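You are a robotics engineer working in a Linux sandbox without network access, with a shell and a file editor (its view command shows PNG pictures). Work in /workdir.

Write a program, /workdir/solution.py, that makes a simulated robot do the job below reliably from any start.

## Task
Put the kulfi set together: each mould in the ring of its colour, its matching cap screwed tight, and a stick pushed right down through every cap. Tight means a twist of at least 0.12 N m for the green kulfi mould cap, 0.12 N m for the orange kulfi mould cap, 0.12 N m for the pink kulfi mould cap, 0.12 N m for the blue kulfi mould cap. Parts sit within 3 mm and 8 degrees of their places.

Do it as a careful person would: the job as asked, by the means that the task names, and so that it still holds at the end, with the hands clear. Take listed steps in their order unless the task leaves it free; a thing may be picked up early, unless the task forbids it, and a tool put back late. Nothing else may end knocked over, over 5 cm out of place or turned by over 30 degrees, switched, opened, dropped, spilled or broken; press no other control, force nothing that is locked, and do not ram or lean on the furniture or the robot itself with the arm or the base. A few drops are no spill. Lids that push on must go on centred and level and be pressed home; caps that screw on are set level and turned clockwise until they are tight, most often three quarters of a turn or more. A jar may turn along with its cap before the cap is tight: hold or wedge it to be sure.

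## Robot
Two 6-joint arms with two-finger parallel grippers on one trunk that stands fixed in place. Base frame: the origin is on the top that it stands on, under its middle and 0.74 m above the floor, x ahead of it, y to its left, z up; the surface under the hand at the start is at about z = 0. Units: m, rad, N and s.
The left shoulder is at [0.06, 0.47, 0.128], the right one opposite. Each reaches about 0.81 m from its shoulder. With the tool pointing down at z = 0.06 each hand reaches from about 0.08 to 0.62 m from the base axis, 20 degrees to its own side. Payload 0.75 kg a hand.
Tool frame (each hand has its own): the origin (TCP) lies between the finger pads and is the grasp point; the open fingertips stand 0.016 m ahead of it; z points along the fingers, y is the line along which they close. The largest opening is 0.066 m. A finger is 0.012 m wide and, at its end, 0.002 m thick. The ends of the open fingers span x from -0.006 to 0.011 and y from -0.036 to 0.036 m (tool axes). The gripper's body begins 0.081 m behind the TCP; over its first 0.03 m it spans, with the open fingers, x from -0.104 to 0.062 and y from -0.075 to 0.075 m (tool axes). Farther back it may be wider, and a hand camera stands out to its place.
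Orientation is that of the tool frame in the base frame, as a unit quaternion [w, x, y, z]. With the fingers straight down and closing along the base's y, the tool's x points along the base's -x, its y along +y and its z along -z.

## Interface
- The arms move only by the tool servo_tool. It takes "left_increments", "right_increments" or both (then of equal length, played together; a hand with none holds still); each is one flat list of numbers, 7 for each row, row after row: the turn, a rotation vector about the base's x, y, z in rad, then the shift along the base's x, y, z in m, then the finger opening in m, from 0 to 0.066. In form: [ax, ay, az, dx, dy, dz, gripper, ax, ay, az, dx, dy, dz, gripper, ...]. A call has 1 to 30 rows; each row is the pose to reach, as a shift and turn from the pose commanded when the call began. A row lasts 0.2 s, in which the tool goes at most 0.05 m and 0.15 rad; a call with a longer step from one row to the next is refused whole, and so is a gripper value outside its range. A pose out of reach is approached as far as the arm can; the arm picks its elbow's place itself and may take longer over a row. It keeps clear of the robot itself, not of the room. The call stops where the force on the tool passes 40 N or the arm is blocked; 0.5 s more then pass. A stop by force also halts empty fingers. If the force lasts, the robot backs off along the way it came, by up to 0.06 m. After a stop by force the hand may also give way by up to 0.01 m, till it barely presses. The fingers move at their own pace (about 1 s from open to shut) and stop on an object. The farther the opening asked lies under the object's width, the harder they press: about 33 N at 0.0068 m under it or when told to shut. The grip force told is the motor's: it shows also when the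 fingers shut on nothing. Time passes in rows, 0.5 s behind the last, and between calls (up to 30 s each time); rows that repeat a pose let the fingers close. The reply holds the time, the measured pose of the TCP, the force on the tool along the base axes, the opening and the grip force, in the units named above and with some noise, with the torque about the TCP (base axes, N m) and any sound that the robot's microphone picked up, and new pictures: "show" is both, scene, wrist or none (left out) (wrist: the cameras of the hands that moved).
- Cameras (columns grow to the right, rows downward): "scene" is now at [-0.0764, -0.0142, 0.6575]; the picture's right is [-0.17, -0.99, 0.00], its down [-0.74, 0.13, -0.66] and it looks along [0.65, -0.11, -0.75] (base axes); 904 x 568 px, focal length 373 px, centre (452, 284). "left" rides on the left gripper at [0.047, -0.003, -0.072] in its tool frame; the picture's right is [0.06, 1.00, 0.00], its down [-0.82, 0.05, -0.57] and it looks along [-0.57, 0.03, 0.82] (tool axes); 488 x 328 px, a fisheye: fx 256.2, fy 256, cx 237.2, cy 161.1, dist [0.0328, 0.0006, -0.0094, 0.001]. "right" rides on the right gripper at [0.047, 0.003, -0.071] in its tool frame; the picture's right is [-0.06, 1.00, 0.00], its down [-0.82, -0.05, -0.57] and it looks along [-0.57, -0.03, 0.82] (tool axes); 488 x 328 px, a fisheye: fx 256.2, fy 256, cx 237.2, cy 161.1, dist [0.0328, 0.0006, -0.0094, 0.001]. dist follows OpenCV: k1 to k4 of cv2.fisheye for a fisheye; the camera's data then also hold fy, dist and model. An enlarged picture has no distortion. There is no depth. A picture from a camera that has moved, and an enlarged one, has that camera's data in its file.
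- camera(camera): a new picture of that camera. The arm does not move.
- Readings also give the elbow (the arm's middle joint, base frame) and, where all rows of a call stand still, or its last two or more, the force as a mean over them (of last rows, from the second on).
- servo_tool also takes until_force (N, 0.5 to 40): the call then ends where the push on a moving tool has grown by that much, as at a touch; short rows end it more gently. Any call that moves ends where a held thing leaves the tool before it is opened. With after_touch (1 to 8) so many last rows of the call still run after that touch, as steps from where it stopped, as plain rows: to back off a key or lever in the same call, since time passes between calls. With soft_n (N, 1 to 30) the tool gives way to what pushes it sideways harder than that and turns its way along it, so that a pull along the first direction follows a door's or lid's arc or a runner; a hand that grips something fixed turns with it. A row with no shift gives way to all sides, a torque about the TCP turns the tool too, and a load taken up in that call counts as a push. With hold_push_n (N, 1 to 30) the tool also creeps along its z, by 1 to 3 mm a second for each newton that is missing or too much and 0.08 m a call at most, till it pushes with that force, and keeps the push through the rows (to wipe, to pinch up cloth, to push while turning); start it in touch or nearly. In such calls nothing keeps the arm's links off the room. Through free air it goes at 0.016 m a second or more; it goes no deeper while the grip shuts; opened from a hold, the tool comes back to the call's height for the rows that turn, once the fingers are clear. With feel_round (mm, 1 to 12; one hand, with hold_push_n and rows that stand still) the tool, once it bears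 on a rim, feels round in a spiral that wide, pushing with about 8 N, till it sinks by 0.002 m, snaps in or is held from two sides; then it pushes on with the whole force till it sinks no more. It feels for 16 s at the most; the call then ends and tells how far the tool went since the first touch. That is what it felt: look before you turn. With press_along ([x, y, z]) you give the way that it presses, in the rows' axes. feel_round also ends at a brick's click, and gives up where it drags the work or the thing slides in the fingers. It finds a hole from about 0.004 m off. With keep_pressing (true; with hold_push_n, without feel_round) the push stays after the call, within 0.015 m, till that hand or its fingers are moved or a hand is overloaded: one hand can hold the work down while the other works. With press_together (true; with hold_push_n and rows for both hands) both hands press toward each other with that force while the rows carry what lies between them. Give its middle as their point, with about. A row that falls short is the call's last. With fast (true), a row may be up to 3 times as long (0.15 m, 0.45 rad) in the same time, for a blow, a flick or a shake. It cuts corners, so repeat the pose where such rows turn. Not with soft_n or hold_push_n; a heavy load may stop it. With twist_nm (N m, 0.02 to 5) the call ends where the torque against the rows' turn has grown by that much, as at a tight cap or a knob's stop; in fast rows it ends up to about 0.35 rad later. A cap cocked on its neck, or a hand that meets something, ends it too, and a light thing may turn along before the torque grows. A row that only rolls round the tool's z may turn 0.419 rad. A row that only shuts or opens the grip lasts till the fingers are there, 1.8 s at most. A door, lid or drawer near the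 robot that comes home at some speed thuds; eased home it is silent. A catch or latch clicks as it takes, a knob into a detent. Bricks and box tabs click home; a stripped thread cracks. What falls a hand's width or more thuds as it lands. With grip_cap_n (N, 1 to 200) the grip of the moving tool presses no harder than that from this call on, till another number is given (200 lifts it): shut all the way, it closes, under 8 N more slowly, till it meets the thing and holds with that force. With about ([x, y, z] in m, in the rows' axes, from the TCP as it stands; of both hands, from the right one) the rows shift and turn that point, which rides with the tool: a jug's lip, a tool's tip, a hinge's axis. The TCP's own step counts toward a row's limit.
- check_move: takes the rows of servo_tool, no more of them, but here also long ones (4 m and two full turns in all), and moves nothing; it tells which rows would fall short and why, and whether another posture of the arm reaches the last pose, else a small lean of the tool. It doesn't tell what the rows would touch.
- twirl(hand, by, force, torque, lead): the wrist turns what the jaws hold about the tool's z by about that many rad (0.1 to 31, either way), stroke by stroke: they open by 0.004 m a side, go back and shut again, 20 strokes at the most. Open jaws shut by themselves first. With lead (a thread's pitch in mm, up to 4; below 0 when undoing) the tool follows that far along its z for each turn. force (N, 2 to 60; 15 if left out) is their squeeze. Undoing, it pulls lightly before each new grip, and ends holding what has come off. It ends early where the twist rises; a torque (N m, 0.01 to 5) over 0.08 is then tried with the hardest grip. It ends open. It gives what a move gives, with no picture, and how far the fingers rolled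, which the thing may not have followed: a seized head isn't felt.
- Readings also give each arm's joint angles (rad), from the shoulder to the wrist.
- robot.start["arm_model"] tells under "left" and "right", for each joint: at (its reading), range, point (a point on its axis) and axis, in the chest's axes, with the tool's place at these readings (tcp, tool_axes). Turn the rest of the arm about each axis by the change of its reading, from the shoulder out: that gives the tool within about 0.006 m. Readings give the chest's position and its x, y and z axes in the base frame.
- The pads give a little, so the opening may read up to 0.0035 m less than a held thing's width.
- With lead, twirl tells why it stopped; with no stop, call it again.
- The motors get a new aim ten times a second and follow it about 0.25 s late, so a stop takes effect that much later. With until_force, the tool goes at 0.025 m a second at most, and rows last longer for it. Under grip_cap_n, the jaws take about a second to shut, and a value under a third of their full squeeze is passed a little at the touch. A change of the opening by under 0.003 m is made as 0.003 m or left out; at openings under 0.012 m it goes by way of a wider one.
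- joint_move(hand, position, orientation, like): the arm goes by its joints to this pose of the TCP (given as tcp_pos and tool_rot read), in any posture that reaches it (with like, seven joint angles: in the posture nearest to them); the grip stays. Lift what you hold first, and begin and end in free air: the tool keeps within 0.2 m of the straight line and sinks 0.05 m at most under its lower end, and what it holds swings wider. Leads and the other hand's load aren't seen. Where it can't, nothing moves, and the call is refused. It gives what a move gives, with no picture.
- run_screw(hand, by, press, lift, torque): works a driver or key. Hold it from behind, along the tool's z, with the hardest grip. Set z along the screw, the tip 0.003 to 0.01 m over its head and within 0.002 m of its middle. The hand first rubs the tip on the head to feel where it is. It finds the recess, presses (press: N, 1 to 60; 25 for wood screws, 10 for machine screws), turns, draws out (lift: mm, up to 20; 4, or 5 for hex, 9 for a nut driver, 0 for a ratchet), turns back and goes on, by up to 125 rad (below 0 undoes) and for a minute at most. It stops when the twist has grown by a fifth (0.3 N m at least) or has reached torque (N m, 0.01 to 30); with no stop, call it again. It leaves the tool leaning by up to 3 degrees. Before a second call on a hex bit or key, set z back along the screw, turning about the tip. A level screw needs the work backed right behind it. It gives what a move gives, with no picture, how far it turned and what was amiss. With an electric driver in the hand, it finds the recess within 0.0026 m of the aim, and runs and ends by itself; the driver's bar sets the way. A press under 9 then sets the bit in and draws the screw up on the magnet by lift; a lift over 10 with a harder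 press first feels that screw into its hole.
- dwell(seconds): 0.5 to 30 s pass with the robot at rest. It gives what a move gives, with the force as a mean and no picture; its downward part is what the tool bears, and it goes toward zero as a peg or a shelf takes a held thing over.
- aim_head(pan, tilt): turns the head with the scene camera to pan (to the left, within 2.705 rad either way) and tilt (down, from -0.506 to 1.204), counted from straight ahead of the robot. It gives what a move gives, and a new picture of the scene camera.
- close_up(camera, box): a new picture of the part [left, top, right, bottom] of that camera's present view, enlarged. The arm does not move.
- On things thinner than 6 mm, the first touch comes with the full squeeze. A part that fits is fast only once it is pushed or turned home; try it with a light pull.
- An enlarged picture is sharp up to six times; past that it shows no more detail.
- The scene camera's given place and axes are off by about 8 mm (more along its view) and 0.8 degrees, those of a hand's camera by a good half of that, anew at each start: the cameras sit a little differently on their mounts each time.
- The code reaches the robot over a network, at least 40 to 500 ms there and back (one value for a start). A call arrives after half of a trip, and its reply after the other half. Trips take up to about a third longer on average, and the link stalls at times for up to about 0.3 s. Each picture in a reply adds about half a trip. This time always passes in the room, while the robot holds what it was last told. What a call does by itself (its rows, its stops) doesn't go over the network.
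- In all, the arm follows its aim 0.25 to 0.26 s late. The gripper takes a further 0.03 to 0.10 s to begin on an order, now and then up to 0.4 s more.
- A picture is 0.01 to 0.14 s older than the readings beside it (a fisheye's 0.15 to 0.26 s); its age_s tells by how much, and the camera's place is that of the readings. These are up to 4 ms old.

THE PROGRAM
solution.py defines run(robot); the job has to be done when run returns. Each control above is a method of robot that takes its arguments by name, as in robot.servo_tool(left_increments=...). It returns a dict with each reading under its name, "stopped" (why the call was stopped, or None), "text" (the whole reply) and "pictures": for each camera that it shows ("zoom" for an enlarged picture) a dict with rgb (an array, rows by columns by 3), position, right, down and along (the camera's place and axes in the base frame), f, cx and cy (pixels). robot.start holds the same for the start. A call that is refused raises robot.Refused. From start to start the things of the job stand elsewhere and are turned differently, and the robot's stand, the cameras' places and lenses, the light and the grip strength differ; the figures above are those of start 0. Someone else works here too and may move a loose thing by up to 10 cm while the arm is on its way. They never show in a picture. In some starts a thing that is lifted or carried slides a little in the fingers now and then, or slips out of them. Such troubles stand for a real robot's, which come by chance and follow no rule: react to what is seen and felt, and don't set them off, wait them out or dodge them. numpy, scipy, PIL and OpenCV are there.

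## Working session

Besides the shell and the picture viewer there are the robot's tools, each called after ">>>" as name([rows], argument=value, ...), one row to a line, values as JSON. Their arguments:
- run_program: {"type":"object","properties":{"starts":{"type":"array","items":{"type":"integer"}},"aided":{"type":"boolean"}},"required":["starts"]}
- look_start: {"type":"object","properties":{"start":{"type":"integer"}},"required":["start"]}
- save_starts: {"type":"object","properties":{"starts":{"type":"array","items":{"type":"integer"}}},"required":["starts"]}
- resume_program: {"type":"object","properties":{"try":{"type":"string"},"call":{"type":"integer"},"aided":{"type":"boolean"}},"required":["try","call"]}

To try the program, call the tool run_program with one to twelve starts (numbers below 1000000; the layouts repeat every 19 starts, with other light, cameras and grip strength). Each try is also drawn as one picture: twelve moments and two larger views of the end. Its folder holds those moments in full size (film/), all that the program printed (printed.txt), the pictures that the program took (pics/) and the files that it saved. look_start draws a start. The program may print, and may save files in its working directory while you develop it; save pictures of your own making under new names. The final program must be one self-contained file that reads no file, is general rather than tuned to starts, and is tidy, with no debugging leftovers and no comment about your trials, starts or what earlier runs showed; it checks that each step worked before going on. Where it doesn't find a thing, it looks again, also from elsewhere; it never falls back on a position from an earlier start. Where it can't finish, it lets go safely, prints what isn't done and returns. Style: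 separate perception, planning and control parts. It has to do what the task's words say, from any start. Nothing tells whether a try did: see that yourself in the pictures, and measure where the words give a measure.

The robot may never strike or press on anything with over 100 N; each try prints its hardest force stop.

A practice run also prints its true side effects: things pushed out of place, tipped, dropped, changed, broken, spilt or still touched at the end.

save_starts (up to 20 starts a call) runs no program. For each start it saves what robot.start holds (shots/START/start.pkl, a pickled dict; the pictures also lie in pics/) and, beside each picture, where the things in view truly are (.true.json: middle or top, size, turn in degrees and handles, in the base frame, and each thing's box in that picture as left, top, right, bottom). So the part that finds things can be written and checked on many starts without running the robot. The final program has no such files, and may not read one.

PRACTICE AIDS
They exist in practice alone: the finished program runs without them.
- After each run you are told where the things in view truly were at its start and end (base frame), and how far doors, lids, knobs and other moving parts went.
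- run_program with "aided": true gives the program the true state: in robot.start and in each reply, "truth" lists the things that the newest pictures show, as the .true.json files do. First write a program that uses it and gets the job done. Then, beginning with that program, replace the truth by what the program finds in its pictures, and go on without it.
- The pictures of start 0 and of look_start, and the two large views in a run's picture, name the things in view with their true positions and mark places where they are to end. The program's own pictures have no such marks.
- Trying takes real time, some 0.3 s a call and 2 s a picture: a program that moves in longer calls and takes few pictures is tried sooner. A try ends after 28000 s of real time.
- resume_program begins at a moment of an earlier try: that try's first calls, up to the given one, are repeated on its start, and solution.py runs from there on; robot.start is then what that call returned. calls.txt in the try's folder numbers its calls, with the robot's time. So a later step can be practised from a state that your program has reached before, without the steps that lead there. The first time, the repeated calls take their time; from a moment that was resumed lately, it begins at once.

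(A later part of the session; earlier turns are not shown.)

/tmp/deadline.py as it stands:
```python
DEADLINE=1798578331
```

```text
.........................................................................................................................................................................................................................................................................................................................................................................................................................................................................................................................................................................................................................................................................................................................................................................................................................................................................................................................................................................................................................................................................................................................................................................................................................................................................................................................................................................................................................................................................................................................................................................................................................................................................................................................................................................................................................................................................................................................................................................................................................................................................................................................................................................................................................................................................................................................................................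..........................................................................................................................................................................................................................................

start 33: the program ran to its end; ended at 1449 s after 780 calls; force stops 0; side effects: none; picture: runs/026_start33/film.png
truly, at the start (base frame, m): kulfi stand middle [0.386, -0.109, 0.034], turned -98.0 degrees; green kulfi mould middle [0.44, -0.34, 0.051], turned -123.0 degrees; kulfi stick middle [0.201, 0.024, 0.079], turned -78.0 degrees; orange kulfi mould middle [0.302, 0.123, 0.051], turned -104.0 degrees; kulfi stick middle [0.208, -0.011, 0.079], turned -78.0 degrees; pink kulfi mould middle [0.312, 0.255, 0.051], turned -94.0 degrees; kulfi stick middle [0.216, -0.046, 0.079], turned -78.0 degrees; blue kulfi mould middle [0.431, -0.444, 0.051], turned -74.0 degrees; kulfi stick middle [0.223, -0.082, 0.079], turned -78.0 degrees; green kulfi mould cap middle [0.214, 0.14, 0.01], turned 64.0 degrees; orange kulfi mould cap middle [0.314, -0.493, 0.01], turned -131.0 degrees; pink kulfi mould cap middle [0.162, -0.239, 0.01], turned 4.0 degrees; blue kulfi mould cap middle [0.236, 0.276, 0.01], turned 30.0 degrees; stick block middle [0.21, -0.027, 0.018], turned -78.0 degrees; leaflet middle [0.61, -0.085, 0.133], turned -90.0 degrees
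truly, at the end (base frame, m): kulfi stand middle [0.379, -0.093, 0.034], turned -94.0 degrees; green kulfi mould middle [0.39, 0.026, 0.061], turned 90.0 degrees; kulfi stick middle [0.389, 0.026, 0.087], turned -16.0 degrees; orange kulfi mould middle [0.381, -0.055, 0.061], turned -5.0 degrees; kulfi stick middle [0.367, -0.214, 0.087], turned -111.0 degrees; pink kulfi mould middle [0.375, -0.133, 0.061], turned -114.0 degrees; kulfi stick middle [0.374, -0.133, 0.087], turned -105.0 degrees; blue kulfi mould middle [0.368, -0.213, 0.061], turned 15.0 degrees; kulfi stick middle [0.38, -0.056, 0.087], turned -97.0 degrees; green kulfi mould cap middle [0.39, 0.026, 0.111], turned -22.0 degrees; orange kulfi mould cap middle [0.381, -0.055, 0.111], turned -98.0 degrees; pink kulfi mould cap middle [0.375, -0.133, 0.111], turned 10.0 degrees; blue kulfi mould cap middle [0.368, -0.213, 0.111], turned 160.0 degrees
..........................................................................................................................................................................................................................................................................................................................................................................................................................................................................................................................................................................................................................................................................................................................................................................................................................................................................................................................................................................................................................................................................................................................................................................................................................................................................................................................................................................................................................................................................................................................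.........................................................................................................................................................................................................................................................................................................................................................................................................................................................................................................................................................................................................................................................................................................................................................................................................................................................................................................................................................................................................................................................................

start 34: the program ran to its end; ended at 1247 s after 716 calls; force stops 0; side effects: none; picture: runs/026_start34/film.png
truly, at the start (base frame, m): kulfi stand middle [0.297, -0.092, 0.034], turned -90.0 degrees; green kulfi mould middle [0.423, -0.292, 0.051], turned -89.0 degrees; kulfi stick middle [0.136, -0.102, 0.079], turned -95.0 degrees; orange kulfi mould middle [0.33, 0.162, 0.051], turned -68.0 degrees; kulfi stick middle [0.133, -0.138, 0.079], turned -95.0 degrees; pink kulfi mould middle [0.387, 0.243, 0.051], turned -109.0 degrees; kulfi stick middle [0.13, -0.174, 0.079], turned -95.0 degrees; blue kulfi mould middle [0.327, -0.348, 0.051], turned -109.0 degrees; kulfi stick middle [0.127, -0.21, 0.079], turned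 -95.0 degrees; green kulfi mould cap middle [0.148, 0.017, 0.01], turned 54.0 degrees; orange kulfi mould cap middle [0.239, -0.52, 0.01], turned -104.0 degrees; pink kulfi mould cap middle [0.149, -0.348, 0.01], turned -106.0 degrees; blue kulfi mould cap middle [0.117, 0.24, 0.01], turned 100.0 degrees; leaflet middle [0.479, -0.025, 0.133], turned -88.0 degrees; stick block middle [0.129, -0.154, 0.018], turned -95.0 degrees
truly, at the end (base frame, m): kulfi stand middle [0.297, -0.092, 0.034], turned -90.0 degrees; green kulfi mould middle [0.297, 0.026, 0.061], turned -179.0 degrees; kulfi stick middle [0.296, -0.213, 0.087], turned -129.0 degrees; orange kulfi mould middle [0.296, -0.053, 0.061], turned -5.0 degrees; kulfi stick middle [0.297, -0.134, 0.087], turned -156.0 degrees; pink kulfi mould middle [0.297, -0.133, 0.061], turned -8.0 degrees; kulfi stick middle [0.296, -0.054, 0.087], turned -89.0 degrees; blue kulfi mould middle [0.296, -0.212, 0.061], turned 58.0 degrees; kulfi stick middle [0.297, 0.025, 0.087], turned -78.0 degrees; green kulfi mould cap middle [0.297, 0.026, 0.111], turned -39.0 degrees; orange kulfi mould cap middle [0.296, -0.053, 0.111], turned 63.0 degrees; pink kulfi mould cap middle [0.297, -0.133, 0.111], turned -93.0 degrees; blue kulfi mould cap middle [0.296, -0.212, 0.111], turned 78.0 degrees; stick block middle [0.129, -0.156, 0.018], turned -95.0 degrees
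................................................................................................................................................................................................................................................................................................................................................................................................................................................................................................................................................................................................................................................................................................................................................................................................................................................................................................................................................................................................................................................................................................................................................................................................................................................................................................................................................................................................................................................................................................................................................................................................................................................................................................................................................................................................................................................................................................................................................................................................................................................................................................................................................................................................................................................................................................................................................................................................................................................................................................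...................................................................................................

start 55: the program ran to its end; ended at 1297 s after 740 calls; force stops 0; side effects: none; picture: runs/026_start55/film.png
truly, at the start (base frame, m): kulfi stand middle [0.377, -0.054, 0.034], turned -100.0 degrees; green kulfi mould middle [0.395, -0.29, 0.051], turned -121.0 degrees; kulfi stick middle [0.226, -0.028, 0.079], turned -92.0 degrees; orange kulfi mould middle [0.451, 0.215, 0.051], turned -122.0 degrees; kulfi stick middle [0.225, -0.064, 0.079], turned -92.0 degrees; pink kulfi mould middle [0.419, 0.295, 0.051], turned -103.0 degrees; kulfi stick middle [0.224, -0.1, 0.079], turned -92.0 degrees; blue kulfi mould middle [0.443, -0.381, 0.051], turned -54.0 degrees; kulfi stick middle [0.223, -0.136, 0.079], turned -92.0 degrees; green kulfi mould cap middle [0.245, 0.212, 0.01], turned -104.0 degrees; orange kulfi mould cap middle [0.183, -0.374, 0.01], turned -136.0 degrees; pink kulfi mould cap middle [0.232, -0.209, 0.01], turned -46.0 degrees; blue kulfi mould cap middle [0.313, 0.292, 0.01], turned -15.0 degrees; stick block middle [0.223, -0.08, 0.018], turned -92.0 degrees; leaflet middle [0.625, -0.102, 0.133], turned -80.0 degrees
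truly, at the end (base frame, m): kulfi stand middle [0.378, -0.054, 0.034], turned -101.0 degrees; green kulfi mould middle [0.4, 0.063, 0.061], turned -42.0 degrees; kulfi stick middle [0.4, 0.063, 0.087], turned -89.0 degrees; orange kulfi mould middle [0.385, -0.014, 0.061], turned 100.0 degrees; kulfi stick middle [0.355, -0.172, 0.087], turned -112.0 degrees; pink kulfi mould middle [0.37, -0.093, 0.061], turned -44.0 degrees; kulfi stick middle [0.369, -0.093, 0.087], turned -131.0 degrees; blue kulfi mould middle [0.355, -0.171, 0.061], turned -76.0 degrees; kulfi stick middle [0.384, -0.014, 0.087], turned -90.0 degrees; green kulfi mould cap middle [0.4, 0.063, 0.111], turned -32.0 degrees; orange kulfi mould cap middle [0.385, -0.014, 0.111], turned -19.0 degrees; pink kulfi mould cap middle [0.37, -0.093, 0.111], turned -150.0 degrees; blue kulfi mould cap middle [0.355, -0.171, 0.111], turned 129.0 degrees
..........................................................................................................................................................................................................................................................................................................................................................................................................................................................................................................................................................................................................................................................................................................................................................................................................................................................................................................................................................................................................................................................................................................................................................................................................................................................................................................................................................................................................................................................................................................................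.........................................................................................................................................................................................................................................................................................................................................................................................................................................................................................................................................................................................................................................................................................................................................................................................................................................................................................................................................................................................................................................................................

start 37: the program ran to its end; ended at 1268 s after 760 calls; force stops 0; side effects: none; picture: runs/026_start37/film.png
truly, at the start (base frame, m): kulfi stand middle [0.276, -0.062, 0.034], turned -93.0 degrees; green kulfi mould middle [0.323, -0.296, 0.051], turned -115.0 degrees; kulfi stick middle [0.159, 0.005, 0.079], turned -107.0 degrees; orange kulfi mould middle [0.339, 0.172, 0.051], turned -111.0 degrees; kulfi stick middle [0.149, -0.029, 0.079], turned -107.0 degrees; pink kulfi mould middle [0.36, 0.301, 0.051], turned -97.0 degrees; kulfi stick middle [0.139, -0.064, 0.079], turned -107.0 degrees; blue kulfi mould middle [0.441, -0.385, 0.051], turned -123.0 degrees; kulfi stick middle [0.128, -0.098, 0.079],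 turned -107.0 degrees; green kulfi mould cap middle [0.102, 0.095, 0.01], turned 93.0 degrees; orange kulfi mould cap middle [0.244, -0.305, 0.01], turned 103.0 degrees; pink kulfi mould cap middle [0.138, -0.19, 0.01], turned -8.0 degrees; blue kulfi mould cap middle [0.175, 0.264, 0.01], turned -17.0 degrees; stick block middle [0.142, -0.044, 0.018], turned -107.0 degrees; leaflet middle [0.553, -0.016, 0.133], turned -91.0 degrees
truly, at the end (base frame, m): kulfi stand middle [0.276, -0.062, 0.034], turned -93.0 degrees; green kulfi mould middle [0.284, 0.057, 0.061], turned 128.0 degrees; kulfi stick middle [0.284, 0.056, 0.087], turned -99.0 degrees; orange kulfi mould middle [0.277, -0.022, 0.061], turned 39.0 degrees; kulfi stick middle [0.149, -0.033, 0.079], turned -107.0 degrees; pink kulfi mould middle [0.273, -0.101, 0.061], turned -161.0 degrees; kulfi stick middle [0.273, -0.102, 0.087], turned -85.0 degrees; blue kulfi mould middle [0.27, -0.181, 0.061], turned -158.0 degrees; kulfi stick middle [0.277, -0.023, 0.087], turned -139.0 degrees; green kulfi mould cap middle [0.284, 0.057, 0.111], turned 15.0 degrees; orange kulfi mould cap middle [0.277, -0.022, 0.111], turned 69.0 degrees; pink kulfi mould cap middle [0.273, -0.101, 0.111], turned -95.0 degrees; blue kulfi mould cap middle [0.27, -0.181, 0.111], turned -13.0 degrees
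................................................................................................................................................................................................................................................................................................................................................................................................................................................................................................................................................................................................................................................................................................................................................................................................................................................................................................................................................................................................................................................................................................................................................................................................................................................................................................................................................................................................................................................................................................................................................................................................................................................................................................................................................................................................................................................................................................................................................................................................................................................................................................................................................................................................................................................................................................................................................................................................................................................................................................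...................................................................................................
```

```bash
cd /workdir; for d in runs/026_*; do echo "== $d $(grep '====' $d/printed.txt | tail -1 | cut -c1-70)"; grep -E "^Setback|^Stopped|^Not done|CRASH|ABORTED|put together|LET GO|DRAG|Error" $d/printed.txt | cut -c1-150 | uniq -c; done
```

```text
== runs/026_start20 #691 ==== DO fit_stick blue t 1149.2 real 4710
      1 The kulfi set is put together
== runs/026_start22 #697 ==== DO fit_stick blue t 1334.2 real 5254
      1 The kulfi set is put together
== runs/026_start25 #677 ==== DO fit_stick blue t 1413.1 real 5224
      1 #56 DRAG pink [-35.5  -6.3  -0. ]
      1 Setback: the green mould is not where it was
      5 Setback: there is no way to get the green mould to its ring
      1 Setback: stopped in row 1 (right hand): the force on the tool passed its limit at 40 N (the readings are from after the stop); the commanded pose is n
      1 Setback: the fingers missed the stick
      1 Setback: stopped in row 1 (right hand): the held thing left the tool; the commanded pose is now the measured one
      3 Setback: the stick is not where it was
      1 Setback: the stick is not in the hand as it was
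      1 Not done: the mould at the green ring
      1 Not done: the cap at the green ring
      1 Not done: the stick at the green ring
== runs/026_start27 #839 ==== DO fit_stick orange t 1566.2 real 5857
      1 #56 DRAG green [-67.   11.8  -0. ]
      1 #73 DRAG blue [  5.5 -15.   -0. ]
      1 #89 DRAG orange [-4.  -6.9 -0. ]
      1 Setback: stopped in row 2 (right hand): the force on the tool passed its limit at 40 N (the readings are from after the stop); the commanded pose is n
      6 Setback: the mouth of the pink mould is not in its place
      1 #575 LET GO pink cap
      1 Setback: the right arm fell short
      1 #585 LET GO pink cap
      1 Setback: stopped in row 1 (right hand): the held thing left the tool; the commanded pose is now the measured one
      3 Setback: the blue cap is not where it was
      1 Setback: the stick is not where it was
      1 Setback: the fingers missed the stick
      1 Setback: the stick is not where it was
      3 Setback: the fingers missed the stick
      1 Not done: the cap at the pink ring
      1 Not done: the cap at the blue ring
      1 Not done: the stick at the green ring
      1 Not done: the stick at the pink ring
      1 Not done: the stick at the blue ring
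== runs/026_start31 #696 ==== DO fit_stick blue t 1144.6 real 4710
      1 Setback: stopped in row 1 (right hand): the force on the tool passed its limit at 43 N (the readings are from after the stop); the commanded pose is n
      1 Setback: the stick is not where it was
      1 The kulfi set is put together
== runs/026_start33 #741 ==== DO fit_stick blue t 1389.9 real 5436
      1 #56 DRAG orange [-12.   20.8  -0. ]
      1 #71 DRAG green [-15.3  12.9  -0. ]
      1 Setback: stopped in row 6 (left hand): the arm was blocked (upper arm on something outside); the commanded pose is now the measured one
      1 The kulfi set is put together
== runs/026_start34 #682 ==== DO fit_stick blue t 1198.6 real 4925
      1 Setback: stopped in row 8 (left hand): the arm was blocked (upper arm on something outside); the commanded pose is now the measured one
      1 Setback: the pink cap is not where it was
      1 The kulfi set is put together
== runs/026_start37 #745 ==== DO fit_stick blue t 1242.5 real 4935
      6 Setback: the stick is not where it was
      1 Not done: the stick at the blue ring
== runs/026_start38 #664 ==== DO fit_stick blue t 1236.2 real 5070
      1 The kulfi set is put together
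== runs/026_start47 #884 ==== DO fit_stick pink t 1540.0 real 5814
      1 Setback: the hand does not come clear of the blue cap
      5 Setback: there is no way to get the blue cap to its ring
      1 Not done: the cap at the blue ring
      1 Not done: the stick at the blue ring
== runs/026_start55 #705 ==== DO fit_stick blue t 1247.1 real 4914
      1 Setback: the blue cap is not where it was
      1 The kulfi set is put together
== runs/026_start59 #734 ==== DO fit_stick blue t 1400.9 real 5531
      1 Setback: stopped in row 1 (left hand): the force on the tool passed its limit at 40 N (the readings are from after the stop); the commanded pose is no
      1 The kulfi set is put together
```

```bash
cd /workdir; ls; wc -l src/*; ls runs | tail -20; cat batch.sh mk.sh; cat dev/hook.py
```

```text
__pycache__
batch.sh
dev
mk.sh
mont.py
pics
runs
shots
solution.py
src
src_bak_ctx4
src_bak_ctx5
start0
v
  155 src/10_geometry.py
  220 src/20_view.py
  278 src/30_find.py
   41 src/35_calibrate.py
  242 src/40_kinematics.py
  278 src/50_plans.py
  217 src/60_control.py
  548 src/70_job.py
   14 src/90_run.py
 1993 total
018_start7
019_start7
020_start7
021_start7
022_start7
023_start7
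024_start7
025_start7
026_start20
026_start22
026_start25
026_start27
026_start31
026_start33
026_start34
026_start37
026_start38
026_start47
026_start55
026_start59
#!/bin/bash
# usage: batch.sh minutes [dev files] -> solution.py with logging and a wall-clock limit
cd /workdir; m=$1; shift; echo "DEADLINE=$(( $(date +%s) + m*60 ))" > /tmp/deadline.py; ./mk.sh dev/hook.py /tmp/deadline.py "$@"
#!/bin/bash
# usage: mk.sh [dev files...]  -> solution.py
cd /workdir; cat src/*.py "$@" > solution.py; python -m py_compile solution.py && wc -l solution.py

# ---- dev instrumentation (not part of the final program) ----
import pickle, time
np.set_printoptions(suppress=True,linewidth=220,precision=4)
LOG=[]; TRUTH={}
_call=Rig.call
def _logged(self,name,**k):
    r=_call(self,name,**k)
    self.time=r.get('time_s',getattr(self,'time',0))
    LOG.append((name,k,{a:b for a,b in r.items() if a!='pictures'},list(r.get('pictures',{})),{n:a.aim.copy() for n,a in self.arms.items()}))
    for t in r.get('truth') or []:
        if t['name']!='kulfi stick': TRUTH[t['name']]=t
    if r.get('truth'): TRUTH['sticks']=[t for t in r['truth'] if t['name']=='kulfi stick']
    extra=[l for l in r['text'].split('\n') if not l.startswith(('time_s','left_','right_','chest','head pan','left joints','right joints')) and 'times; it has' not in l]
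    if extra and extra!=['taken'] and name!='check_move': print('   #',len(LOG),name,extra)
    return r
Rig.call=_logged
def mm(v): return (np.asarray(v)*1e3).round(1)
def deg(v): return np.degrees(v).round(1)
def say(*a): print(f'#{len(LOG)}',*a)
def tname(t): return f'{t.colour} kulfi mould'+(' cap' if t.kind=='cap' else '')
def tmid(t): return t.pose@(UP*{"mould":0.051,"cap":0.0102,"stick":0.0725}[t.kind])
def terr(t):
    if t.kind=='stick': T=min(TRUTH.get('sticks',[]),key=lambda s:length(s['centre']-tmid(t)),default=None)
    else: T=TRUTH.get(tname(t))
    return T and (mm(tmid(t)-T['centre']).tolist(),'tilt',float(deg(angle(t.pose.axis,UP*np.sign(t.pose.axis[2])))),T['tilt'])
def save(): pickle.dump(LOG,open('log.pkl','wb'))

# checkpoints for resume_program
class _P(pickle.Pickler):
    def persistent_id(self,o):
        if isinstance(o,type) and globals().get(o.__name__) is o: return o.__name__
        if o is ROBOT[0]: return 'ROBOT'
class _U(pickle.Unpickler):
    def persistent_load(self,n): return ROBOT[0] if n=='ROBOT' else globals()[n]
ROBOT=[None]
def checkpoint(j,name):
    ROBOT[0]=j.rig.robot; j.rig.reply=None; j.ncalls=len(LOG)
    _P(open(f'ck_{name}.pkl','wb')).dump((j,TRUTH)); say('checkpoint',name)
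def restore(robot,path):
    ROBOT[0]=robot; j,T=_U(open(path,'rb')).load(); TRUTH.update(T); LOG.extend([None]*j.ncalls)
    for a in j.arms: a.__dict__.setdefault('friction',{1:a.FRICTION.copy(),-1:a.FRICTION.copy()})
    return j
def lead_est(a):
    K=a.kinematics; q=K.joints(a.reading); P=K.pose(q)
    J=np.stack([P.step_to(K.pose(q+1e-5*d))/1e-5 for d in np.eye(6)],1)
    return a.SAG-J.T@np.r_[a.force,a.torque]/a.STIFFNESS
def lead(a): return a.aim-a.kinematics.joints(a.reading)
def _wrap(cls,name,after):
    f=getattr(cls,name)
    def g(self,*a,**k):
        r=f(self,*a,**k); after(self,r,*a,**k); return r
    setattr(cls,name,g)
def lean_of(load): a=load.pose.axis; return round(math.degrees(math.atan2(-a[0],-a[2])),1),round(math.degrees(a[1]),1)
def padpt(load): return mm(load.pose@(UP*grasp_height(load.kind,held_from_top(load))))
_confirm=confirm
def confirm(views,thing,loose,gate,pivot=None,axes=np.eye(3)):
    r=_confirm(views,thing,loose,gate,pivot,axes)
    seen,sup=refit(views,thing,loose,gate,pivot,axes); v=views[0]; sil=v.silhouette(seen.solid,seen.pose)>0
    sh=np.count_nonzero(sil&(v.mask(thing.colour)>0))/max(1,np.count_nonzero(sil&~hidden(v,thing.colour)))
    say('  see',thing,'OK' if r else 'NO','moved',mm(seen.middle-thing.middle),'turn',deg(angle(seen.pose.axis,thing.pose.axis)),'sup %.2f share %.2f'%(sup,sh),'err',terr(seen) if TRUTH else '')
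    return r
_wrap(Job,'check_load',lambda j,r,a,*x:say('  in hand',a.name,a.load,'pad',padpt(a.load),'lean',lean_of(a.load),'gap',a.gap))
_wrap(Job,'grasp',lambda j,r,a,*x:say('grasped',a.name,a.load,'pad',padpt(a.load),'lean',lean_of(a.load),'gap',a.gap,'q',a.joints.round(2),'lead',mm(lead(a)),'est',mm(lead_est(a))))
_wrap(Job,'release',lambda j,r,a:say('released',a.name))
_wrap(Job,'sight_ring',lambda j,r,v,c:say('  ring',c,'shift',mm(r)))
def find_opening(view, guess, radius, within=0.004):
    steps = np.arange(-within, within, 0.0002)
    middles, circle = guess + level_grid(steps, steps), rim_points([(1, 0, 1, 0)])[:24]
    brightness, scores = view.rgb.mean(2), []
    for size in radius + np.array([-0.0004, 0, 0.0004]):
        rim, hollow = (sample(view, brightness, middles + circle * (size + way * 0.0007), 1) for way in (1, -1))
        scores.append(np.nansum(np.tanh(2 * (rim - hollow) / (rim + hollow + 0.02)), axis=1) / len(circle))
    scores = np.max(scores, 0); r=middles[scores.argmax(), 0]
    say('  opening' if view.pose.p[2]<0.55 else '  headopening',radius,'score %.2f'%scores.max(),mm(r),mm(r-guess))
    return r if scores.max() > 0.22 else None
_fm=find_stack
def find_stack(view,c,*a):
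    r=_fm(view,c,*a); say('  stack',c,r and {k:float(mm(v)) for k,v in r.items()}); return r
def st(a): return f"z {a.pose.p[2]*1e3:.1f} xy {mm(a.pose.p[:2])} q6 {a.joints[5]:.2f} F {a.force} T {a.torque} gap {a.gap}"
def _pre(cls,name,before):
    f=getattr(cls,name)
    def g(self,*a,**k):
        before(self,*a,**k); return f(self,*a,**k)
    setattr(cls,name,g)
_wrap(Arm,'trim',lambda a,r,*x:say('  trim',mm(r)))
_wrap(Arm,'press',lambda a,r,f:f and say('  press',f,st(a)))
_wrap(Arm,'sink',lambda a,r,f:say('  sink',mm(f),st(a),'tip',mm(a.carried.pose.p) if a.load else ''))
_wrap(Job,'twist_cap',lambda j,r,a,c,*x:say('twisted',c,x,r,st(a)))
_wrap(Job,'thread_stick',lambda j,r,a,*x:say('threaded',mm(r),'tip',mm(a.carried.pose.p),st(a)))
_pre(Job,'release',lambda j,a:say('releasing',a.load,mm(a.carried.pose.p),'tilt',deg(angle(a.carried.pose.axis,UP)),st(a)))
import traceback
T0=time.time(); LIMIT=8400
class Abort(BaseException): pass
def _guard(name):
    f=getattr(Job,name)
    def g(j,*a):
        if name.startswith('fit_'):
            say('==== DO',name,*a,'t',j.rig.time,'real',round(time.time()-T0)); save()
        if name=='survey':
            if time.time()>DEADLINE: raise Abort
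            checkpoint(j,str(len(LOG)))
        try: return f(j,*a)
        except Setback as e: say('(setback in)',name,traceback.extract_tb(e.__traceback__)[-1].name,[x.name for x in traceback.extract_tb(e.__traceback__) if x.name!='g']); raise
        except Exception:
            print('CRASH',traceback.format_exc()); raise Setback('crash')
    setattr(Job,name,g)
for _n in ('fit_mould','fit_cap','fit_stick','survey','withdraw','bring_within_reach'): _guard(_n)
def _sp(j,r,*x):
    w=j.world; say('parts',[t.colour[0]+t.kind[0]+('L' if t.lying else ('^' if t.pose.axis[2]>0 else 'v'))+'%d,%d'%tuple(mm(t.middle[:2])) for t in w.loose],'done',len(w.done),'fitted',len(w.fitted),'leaflet',w.leaflet and mm(w.leaflet.p),TRUTH.get('leaflet',{}).get('centre'),'block',w.block and mm(w.block.p))
_wrap(Job,'search_parts',_sp)
_wrap(Job,'track_stand',lambda j,r:say('  stand',mm(j.world.stand.p),deg(math.atan2(j.world.stand.R[1,0],j.world.stand.R[0,0]))))
_wrap(Job,'calibrate',lambda j,r:say('calibrated',*[(a.name,deg(a.offsets),mm(a.mount.p)) for a in j.arms],mm(j.rig.scene_mount.p)))
_pre(Job,'drag_stand',lambda j,c,p:say('DRAG',c,mm(p)))
_pre(Job,'hand_over',lambda j,*x:say('handover'))
_pre(Job,'put_down',lambda j,a,r:say('put_down',mm(r.p)))
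_pre(Job,'let_go',lambda j,a:say('LET GO',a.load))
_pre(Job,'withdraw',lambda j:say('withdraw'))
_run=run
def run(robot):
    try: _run(robot)
    except Abort: print('ABORTED')
    finally:
        save()
        print('\n'*2+'.'*2500)
```

```bash
cd /workdir; cat src/70_job* src/90_run*
```

```text
# ======================================================================================
# The job: getting about and finding things
# ======================================================================================


class Surveyor:
    """Keeps the picture of the table up to date and moves the arms through it."""

    HEAD_PANS, HEAD_TILT = (-0.08, 0.5, -0.65), 0.97
    TOLERANCES = {"mould": 0.0045, "cap": 0.004, "stick": 0.007}

    def __init__(self, robot):
        self.rig, self.world = Rig(robot), World()
        self.arms = list(self.rig.arms.values())

    def travel(self, arm, joints):
        other = self.rig.other(arm)
        arm.travel(joints, self.world.obstacles(table=True, balls=arm_balls(other.kinematics, other.joints, other.balls)))

    def move(self, arm, tool):
        self.travel(arm, arm.kinematics.joints(tool))

    def park(self, arm):
        if np.abs(arm.joints - arm.kinematics.rest()).max() > 0.15:
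            self.travel(arm, arm.kinematics.rest())

    def park_both(self):
        for arm in self.arms:
            self.park(arm)

    def head_views(self):
        """Views of the table from the head, each another way, for as long as more are asked for."""
        for pan in self.HEAD_PANS:
            self.rig.aim_head(pan, self.HEAD_TILT)
            yield self.rig.look("scene")

    def hand_views(self):
        for arm in self.arms:
            for q in plan_search(arm.kinematics, self.world):
                self.travel(arm, q)
                yield self.rig.look(arm.name)
            self.park(arm)

    def stand_view(self):
        self.rig.aim_head(self.HEAD_PANS[0], self.HEAD_TILT)
        corners = np.array(list(itertools.product((-0.17, 0.17), (-0.05, 0.05), (-0.03, 0.13))))
        return self.rig.look("scene", self.world.stand @ corners)

    def prepare(self):
        for arm in self.arms:
            arm.glide([np.r_[arm.joints[0], arm.kinematics.rest()[1:]]])
            self.park(arm)
        self.search_stand()
        self.search_parts(self.head_views())
        self.calibrate()

    def search_stand(self):
        stand = next(filter(None, map(find_stand, self.head_views())), None)
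        if not stand:
            raise Setback("the stand is nowhere to be seen")
        self.world.move_stand(stand)

    def calibrate(self):
        """Let all three cameras see the stand, and so learn where the hands truly are."""
        rig, world, hands = self.rig, self.world, {}

        def sight(camera, view, joints=None):
            rough = Fit([view], stand_parts(), world.stand, spread(0.015, 0.008, 0.03, 0.1), 0.03)
            fit = Fit([view], stand_parts(), rough.pose, spread(0.02, 0.02, 0.1, 0.1), 0.005)
            return [Sighting(camera, view, fit, joints)] if fit.support > 0.4 else []

        sightings = sight("scene", self.stand_view())
        for arm in self.arms:
            views = []
            for q in plan_calibration(arm.kinematics, world):
                self.travel(arm, q)
                views.append(rig.look(arm.name))
                sightings += sight(arm.name, views[-1], arm.kinematics.joints(arm.reading))
            self.park(arm)
            hands[arm.name] = arm.kinematics, arm.mount, views[0].rays(find_fingertips(views)) @ views[0].pose.R
        world.stand, rig.scene_mount, found = calibrate(sightings, world.stand, stated_pose(rig.lenses["scene"]), hands)
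        for arm in self.arms:
            arm.offsets, arm.mount = found[arm.name]

    def track_stand(self):
        """Note where the stand is now; returns the view of it."""
        for _ in range(2):
            view = self.stand_view()
            fit = Fit([view], stand_parts(), self.world.stand, spread(0.01, 1e-4, 1e-4, 0.05), 0.008)
            if fit.support > 0.35:
                self.world.move_stand(fit.pose)
                return view
            self.search_stand()
        raise Setback("the stand is not clearly seen")

    def inspect(self, view, colour):
        """Bring what is noted of a ring into line with what is seen there; returns the kinds that are home."""
        world = self.world
        stack = find_stack(view, colour, world.home("mould", colour), world.home("cap", colour))
        if stack is None:
            return [kind for kind in KINDS if (kind, colour) in world.fitted][:-1]
        world.note_stack(colour, stack)
        if "stick" in stack:
            world.fitted["stick", colour].pose = world.home("stick", colour) + UP * max(stack["stick"], 0)
        return [kind for kind, off in stack.items() if off < self.TOLERANCES[kind]]

    def survey(self):
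        """With the arms out of the way, check the set and find all that is not in it."""
        world = self.world
        self.park_both()
        view = self.track_stand()
        home = {(kind, colour) for colour in COLOURS for kind in self.inspect(view, colour)}
        world.done = {(kind, colour) for kind, colour in home if kind != "cap" or world.fitted[kind, colour].tight}
        self.search_parts(self.head_views())

    def search_parts(self, views):
        """Look through views until all parts are accounted for."""
        world, block = self.world, None
        world.loose = []
        for index, view in enumerate(views):
            if index == 0 or not world.leaflet:
                world.leaflet = find_leaflet(view, world.stand) or world.leaflet
            known = [*world.fitted.values(), *(arm.carried for arm in self.arms if arm.load)]
            rings = [Thing("ring", colour, Pose(world.ring(colour)), RING) for colour in COLOURS]
            block = block or find_block(view)
            world.block = block or world.block
            found = find_standing_sticks(view, block) if block else []
            found += find_lying_sticks(view, known + found + world.loose)
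            found += [thing for colour in COLOURS for thing in find_loose(view, colour, known + rings)]
            for thing in found:
                if not world.is_mirage(view.pose.p, thing):
                    world.add(thing)
            if len(world.loose) + len(known) >= len(KINDS) * len(COLOURS):
                break
        self.park_both()


# ======================================================================================
# The job: handling the parts
# ======================================================================================


class Handler(Surveyor):
    """Picks parts up, passes them on and puts them down."""

    def check_load(self, arm, view=None):
        """Measure how the held part sits in the hand; it may have slid."""
        view, load = view or self.rig.look(arm.name), arm.load
        if not arm.grips(load):
            raise Setback(f"the {load} has slipped out of the hand")
        pivot = (load.pose.inverse() @ (UP * 0.005))[2]
        for scale in (1, 3):
            loose = np.array([0.003 * scale, 0.0004, 0.004 * scale, 0.015, 0.08 * scale, 0.015])
            seen = confirm([view], arm.carried, loose, 0.008 * scale, pivot, arm.pose.R)
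            if seen:
                load.pose = arm.pose.inverse() @ seen
                return
        raise Setback(f"the {load} is not in the hand as it was")

    def grasp(self, arm, thing, tool, loose, gate=0.012):
        """Close in on a part along the tool's axis, correcting by sight, and grip it."""
        handling = HANDLING[thing.kind]
        arm.grip(handling.opening)
        self.move(arm, backed(tool, handling.standoff))
        for still_to_go in (0.45 * handling.standoff, 0):
            seen = confirm([self.rig.look(arm.name)], thing, loose, gate)
            if not seen:
                raise Setback(f"the {thing} is not where it was")
            tool, thing.pose = seen @ thing.pose.inverse() @ tool, seen
            arm.line(backed(tool, still_to_go))
        arm.settle(tool, 0.002)
        load = thing.at(arm.pose.inverse() @ thing.pose)
        arm.grip(0, handling.force)
        if not arm.grips(thing):
            raise Setback(f"the fingers missed the {thing}")
        load.pose.p[1] -= load.middle[1]
        arm.load = load

    def release(self, arm):
        """Let go and back off."""
        handling, arm.load = HANDLING[arm.load.kind], None
        arm.grip(handling.opening)
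        arm.retreat(-arm.pose.axis * handling.standoff)

    def pick_up(self, kind, colour):
        world = self.world
        if not any(thing.serves(kind, colour) for thing in world.loose):
            self.search_parts(itertools.chain(self.head_views(), self.hand_views()))
        things = [thing for thing in world.loose if thing.serves(kind, colour)]
        if not things:
            raise Setback(f"no {kind} for the {colour} ring is to be seen")
        for planner in (plan_pick, plan_relay_pick):
            picks = [(pick, thing) for thing in things for pick in [planner(self.arms, world, thing, colour)] if pick]
            if picks:
                break
        else:
            raise Setback(f"there is no way to get the {things[0]} to its ring")
        (_, arm, tool, _), thing = min(picks, key=lambda e: e[0].cost + 10 * e[0].arm.kinematics.distance(e[1].middle))
        self.park(self.rig.other(arm))
        self.grasp(arm, thing, tool, resting_spread(thing))
        world.loose.remove(thing)
        arm.line(arm.pose + UP * LIFT)
        self.check_load(arm)

    def put_down(self, arm, rest):
        reach = plan_reach(arm.kinematics, self.world.obstacles(), rest, arm.load, LIFT)
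        self.move(arm, reach.tool + UP * LIFT)
        self.check_load(arm)
        tool = aligned(reach.tool, arm.load, rest)
        arm.line(tool)
        arm.settle(tool, 0.002)
        self.world.loose.append(arm.load.at(rest))
        self.release(arm)

    def let_go(self, arm):
        """Open the hand low over a clear place, however the part sits in it."""
        tool = plan_letting_go(arm.kinematics, self.world, arm.balls)
        if not tool:
            raise Setback(f"there is no room to put the {arm.load} down")
        self.park(self.rig.other(arm))
        self.move(arm, tool + UP * LIFT)
        arm.line(tool)
        self.release(arm)

    def hand_over(self, giver, taken):
        taker = self.rig.other(giver)
        tools = plan_handover(giver.kinematics, taker.kinematics, self.world, giver.load, taken)
        if not tools:
            return False
        self.move(giver, tools[0])
        self.check_load(giver)
        thing = giver.carried
        self.grasp(taker, thing, aligned(tools[1], taken, thing.pose), spread(0.008, 0.008, 0.02, 0.02), 0.02)
        self.release(giver)
        self.check_load(taker)
        self.park(giver)
        return True

    def pass_on(self, arm, colour):
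        """Hand over, or else put down, a part that can't be fitted as it is held."""
        load = arm.load
        if load.kind == "stick" and held_from_top(load):
            load.pose = load.pose @ Pose(UP * STICK_LENGTH, yawed(0, math.pi))
        taking = can_hand_over(load) and plan_taking(self.rig.other(arm).kinematics, self.world, load, colour)
        if taking and self.hand_over(arm, taking[1]):
            return
        relay = plan_relay(self.arms, arm, self.world, load, [load], colour)
        if relay:
            self.put_down(arm, relay[1])
        else:
            self.let_go(arm)
            self.survey()

    def fetch(self, kind, colour):
        """Get a part into a hand that can fit it at the ring of this colour: that arm and its Reach."""
        for _ in range(8):
            arm = next((arm for arm in self.arms if arm.load), None)
            if not arm:
                self.pick_up(kind, colour)
            elif not arm.load.serves(kind, colour):
                self.let_go(arm)
                self.survey()
            else:
                reach = plan_fitting(arm.kinematics, self.world, arm.load, colour)
                if reach:
                    self.park(self.rig.other(arm))
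                    return arm, reach
                self.pass_on(arm, colour)
        raise Setback(f"the {kind} does not get to the {colour} ring")

    def withdraw(self):
        """After a setback, bring both hands clear, keeping hold only of what is seen to be held."""
        self.rig.call("dwell", seconds=1.0)
        for arm in sorted(self.arms, key=lambda arm: bool(arm.load)):
            if arm.load and not arm.grips(arm.load):
                arm.load = None
            if not arm.load and arm.opening == 0:
                arm.grip(min(arm.gap + 0.02, OPEN))
            if np.abs(arm.joints - arm.kinematics.rest()).max() > 0.15:
                arm.retreat(UP * 0.07 if arm.load else -arm.pose.axis * 0.05)
                arm.fix_aim()
                self.park(arm)
        for arm in self.arms:
            if arm.load:
                try:
                    self.check_load(arm)
                except Setback:
                    self.let_go(arm)


# ======================================================================================
# The job: putting the set together
# ======================================================================================


class Job(Handler):
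    TRIES, SPARE_TRIES = 6, 24
    LIGHT_PRESS, FIRM_PRESS, TWISTS = 14, 32, (0.16, 0.16, 0.16, 0.16, 0.16, 0.14, 0.13, 0.13)

    def sight_ring(self, view, colour):
        """How far from its known place a ring is, as a hand's camera sees it."""
        shift = confirm_ring(view, self.world.stand, colour)
        if shift is None:
            raise Setback("the stand is not where it was")
        return shift

    def empty_hands(self):
        for arm in self.arms:
            if arm.load:
                self.let_go(arm)

    def nearest_arm(self, point):
        self.empty_hands()
        arm = min(self.arms, key=lambda arm: arm.kinematics.distance(point))
        self.park(self.rig.other(arm))
        return arm

    def drag_stand(self, colour, pull):
        """Slide the stand a little, with the shut fingers in one of its empty rings."""
        ring = self.world.ring(colour)
        arm = self.nearest_arm(ring)

        def tips_at(point):
            return arm.kinematics.leaned(arm.kinematics.facing(point + UP * FINGERTIP), point)

        self.move(arm, plan_look(arm.kinematics, ring, 0, (0, 0, 0.1)))
        ring = ring + self.sight_ring(self.rig.look(arm.name), colour)
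        arm.grip(0, 10)
        arm.line(tips_at(ring + UP * 0.015))
        arm.settle(tips_at(ring + UP * 0.012), 0.003)
        ring = ring - UP * 0.012
        for point in (ring, ring + pull + unit(pull) * RING_SLACK, ring + pull, ring + pull + UP * 0.05):
            arm.line(tips_at(point), 0.006)
        arm.grip(OPEN)
        self.park(arm)

    def bring_within_reach(self):
        """Slide the stand if a ring is too far from both arms for screwing a cap on there."""
        for _ in range(4):
            drag = plan_drag(self.arms, self.world)
            if not drag or any(arm.load for arm in self.arms):
                break
            self.drag_stand(*drag)
            self.survey()

    def seat_mould(self, colour):
        world, entry = self.world, HANDLING["mould"].entry
        arm, reach = self.fetch("mould", colour)
        self.move(arm, reach.tool + UP * entry)
        view = self.rig.look(arm.name)
        self.check_load(arm, view)
        tool = aligned(reach.tool, arm.load, world.home("mould", colour) + self.sight_ring(view, colour))
        arm.line(tool + UP * (entry - 0.005))
        arm.line(tool + UP * 0.015)
        arm.settle(tool + UP * 0.012)
        arm.line(tool + UP * 0.001)
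        if length(arm.pose.p - tool.p) > 0.007:
            raise Setback(f"the {arm.load} does not go down into its ring")
        world.fitted["mould", colour] = arm.load.at(world.home("mould", colour))
        self.release(arm)

    def start_cap(self, colour):
        """Set a cap level on its mould's neck and give it the first turns."""
        arm, _ = self.fetch("cap", colour)
        kinematics, mouth = arm.kinematics, self.world.home("mould", colour) @ (UP * MOUTH)
        self.move(arm, plan_look(kinematics, mouth, -ROLL_LIMIT, (0.025, 0, 0.12)))
        view = self.rig.look(arm.name)
        self.check_load(arm, view)
        if not plan_fitting(kinematics, self.world, arm.load, colour):
            raise Setback(f"the {arm.load} has tipped in the fingers")
        mouth = find_opening(view, mouth + self.sight_ring(view, colour), MOUTH_HOLE)
        if mouth is None:
            raise Setback(f"the mouth of the {colour} mould is not in its place")

        def above(height):
            tool = kinematics.facing(mouth + UP * height, 0, -ROLL_LIMIT)
            return kinematics.leaned(tool + -(tool.R @ arm.load.pose.p), tool.p)

        arm.line(above(0.011))
        arm.settle(above(0.007))
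        if arm.trim(arm.load.pose.p, mouth) > 0.002 or not arm.grips(arm.load):
            raise Setback(f"the {arm.load} does not come over its mould")
        arm.sink(arm.carried.pose.p[2] - mouth[2] + 0.008)
        cap = self.world.fitted["cap", colour] = arm.load.at(Pose(mouth - UP * 0.008))
        try:
            arm.roll(ROLL_LIMIT)
            arm.press(0)
        finally:
            arm.load = None
            arm.grip(OPEN)
        self.twist_cap(arm, cap, self.LIGHT_PRESS)
        cap.pose = cap.pose + -UP * 0.0015

    def twist_cap(self, arm, cap, force, twist=None):
        """Press the fingertips on a cap's top and turn it clockwise; tells whether it took the twist.

        The press holds the mould against the stand, so that it does not just turn along.
        """
        kinematics, top = arm.kinematics, cap.pose @ (UP * CAP_TOP)

        def hover():
            return kinematics.leaned(kinematics.facing(top + UP * (FINGERTIP + 0.009), 0, arm.joints[5]), top)

        arm.line(hover())
        arm.fix_aim()
        if arm.settle(hover(), 0.003) > 0.006:
            raise Setback(f"the hand does not come clear of the {cap}")
        arm.opening = 0.036
        arm.roll(-ROLL_LIMIT)
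        arm.trim(UP * FINGERTIP, top, 0.001)
        arm.sink((arm.pose @ (UP * FINGERTIP) - top)[2] + 0.003)
        arm.press(force)
        if abs((arm.pose @ (UP * FINGERTIP) - top)[2]) > 0.008:
            raise Setback(f"the top of the {cap} is not felt where it should be")
        try:
            arm.roll(ROLL_LIMIT, **({"twist_nm": twist} if twist else {}))
        except Stopped as stop:
            if "torque" not in str(stop):
                raise
            return True
        arm.press(0)
        return False

    def tighten_cap(self, colour):
        """Turn a cap until it has taken more than the twist asked for, twice running."""
        cap = self.world.fitted["cap", colour]
        arm = min(self.arms, key=lambda arm: length(arm.pose.p - cap.middle))
        if length(arm.pose.p - cap.middle) > 0.05:
            arm = self.nearest_arm(cap.middle)
            self.move(arm, plan_look(arm.kinematics, cap.middle, 0, (0, 0, 0.08)))
            cap.pose = Pose(self.sight_hole(self.rig.look(arm.name), cap) - UP * BOSS_TOP)
        strokes = (self.twist_cap(arm, cap, self.FIRM_PRESS, twist) for twist in self.TWISTS)
        cap.tight = any(first and second for first, second in itertools.pairwise(strokes))
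        arm.retreat(UP * 0.06)
        arm.fix_aim()
        if not cap.tight:
            raise Setback(f"the {cap} does not get tight")

    def sight_hole(self, view, cap):
        hole = find_opening(view, cap.pose @ (UP * BOSS_TOP), BOSS_HOLE, 0.008)
        if hole is None:
            raise Setback(f"the {cap} is not where it was")
        return hole

    def aim_stick(self, arm, cap):
        """Measure the held stick and the hole of a cap in one picture; returns the hole's middle."""
        view = self.rig.look(arm.name, np.r_[cap.pose @ rim_points(CAP), arm.carried.pose @ rim_points(STICK)])
        self.check_load(arm, view)
        stick = find_stick_ends(view, arm.carried)
        if not stick:
            raise Setback("the stick is not in the hand as it was")
        arm.load.pose = arm.pose.inverse() @ stick
        if not plan_fitting(arm.kinematics, self.world, arm.load, cap.colour):
            raise Setback("the stick has tipped in the fingers")
        return self.sight_hole(view, cap)

    def thread_stick(self, arm, cap, tool):
        """Bring the tip of the held stick into the hole of a cap; returns the hole's middle."""
        def tip_at(point):
            return arm.kinematics.leaned(aligned(tool, arm.load, Pose(point)), point)

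        aside = tool.R[:, 1] * 0.012 + tool.R[:, 0] * 0.25 * arm.load.pose.p[0] + UP * 0.016
        self.move(arm, tip_at(cap.pose @ (UP * BOSS_TOP) + aside))
        hole = self.aim_stick(arm, cap)
        for _ in range(4):
            arm.line(tip_at(hole + aside))
            hole = self.aim_stick(arm, cap)
            arm.line(tip_at(hole + UP * 0.014))
            arm.settle(tip_at(hole + UP * 0.01), 0.002)
            arm.trim(arm.load.pose.p, hole, 0.001)
            arm.sink(arm.carried.pose.p[2] - hole[2] + 0.013)
            if arm.carried.pose.p[2] < hole[2] - 0.006:
                return hole
            arm.sink(-0.018)
        raise Setback(f"the stick does not go into the {cap}")

    def push_stick(self, arm, tool, hole):
        """Guide the held stick down through a cap's hole until it meets the mould's end, and let go."""
        try:
            for depth in STICK_DEPTH * np.array([0.3, 0.65, 0.96]):
                if arm.carried.pose.p[2] > hole[2] - depth:
                    arm.line(aligned(tool, arm.load, Pose(hole - UP * depth)), 0.008)
            arm.sink(arm.carried.pose.p[2] - hole[2] + STICK_DEPTH + 0.008)
            arm.press(0)
        finally:
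            self.release(arm)

    def fit_mould(self, colour):
        amiss = self.world.fitted.pop(("mould", colour), None)
        if amiss:
            self.world.loose.append(amiss)
        self.seat_mould(colour)

    def fit_cap(self, colour):
        if ("cap", colour) not in self.world.fitted:
            self.start_cap(colour)
        self.tighten_cap(colour)

    def fit_stick(self, colour):
        world = self.world
        stick = world.fitted.get(("stick", colour))
        if stick:
            arm = self.nearest_arm(stick.middle)
            reach = plan_regrip(arm.kinematics, world, stick)
            self.grasp(arm, stick, reach.tool, spread(0.004, 0.004, 0.01))
            hole = arm.carried.pose.p * LEVEL + UP * (HOME_HEIGHT["stick"] + STICK_DEPTH)
        else:
            arm, reach = self.fetch("stick", colour)
            hole = self.thread_stick(arm, world.fitted["cap", colour], reach.tool)
            world.note_stack(colour, KINDS)
        self.push_stick(arm, reach.tool, hole)

    def undone(self):
        return [step for step in itertools.product(KINDS, COLOURS) if step not in self.world.done]

    def next_step(self, tries):
        for kind, colour in self.undone():
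            ready = all((earlier, colour) in self.world.fitted for earlier in KINDS[:KINDS.index(kind)])
            if ready and tries[kind, colour] < self.TRIES:
                return kind, colour
        return None

    def work(self):
        """Do the steps in their order, and look at everything afresh after each."""
        tries, troubled = Counter(), False
        for _ in range(len(KINDS) * len(COLOURS) + self.SPARE_TRIES):
            try:
                if troubled:
                    self.withdraw()
                self.survey()
                step = self.next_step(tries)
                if not step:
                    return
                tries[step] += 1
                self.bring_within_reach()
                {"mould": self.fit_mould, "cap": self.fit_cap, "stick": self.fit_stick}[step[0]](step[1])
                troubled = False
            except Setback as setback:
                print(f"Setback: {setback}")
                troubled = True

    def finish(self):
        """Put down whatever is still held and take the hands away."""
        self.withdraw()
        self.empty_hands()
        self.park_both()


def run(robot):
    job = Job(robot)
    for stages in ((job.prepare, job.work), (job.finish,)):
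        try:
            for stage in stages:
                stage()
        except Setback as setback:
            print(f"Stopped: {setback}")
    for kind, colour in job.undone():
        print(f"Not done: the {kind} at the {colour} ring")
    if not job.undone():
        print("The kulfi set is put together")
```

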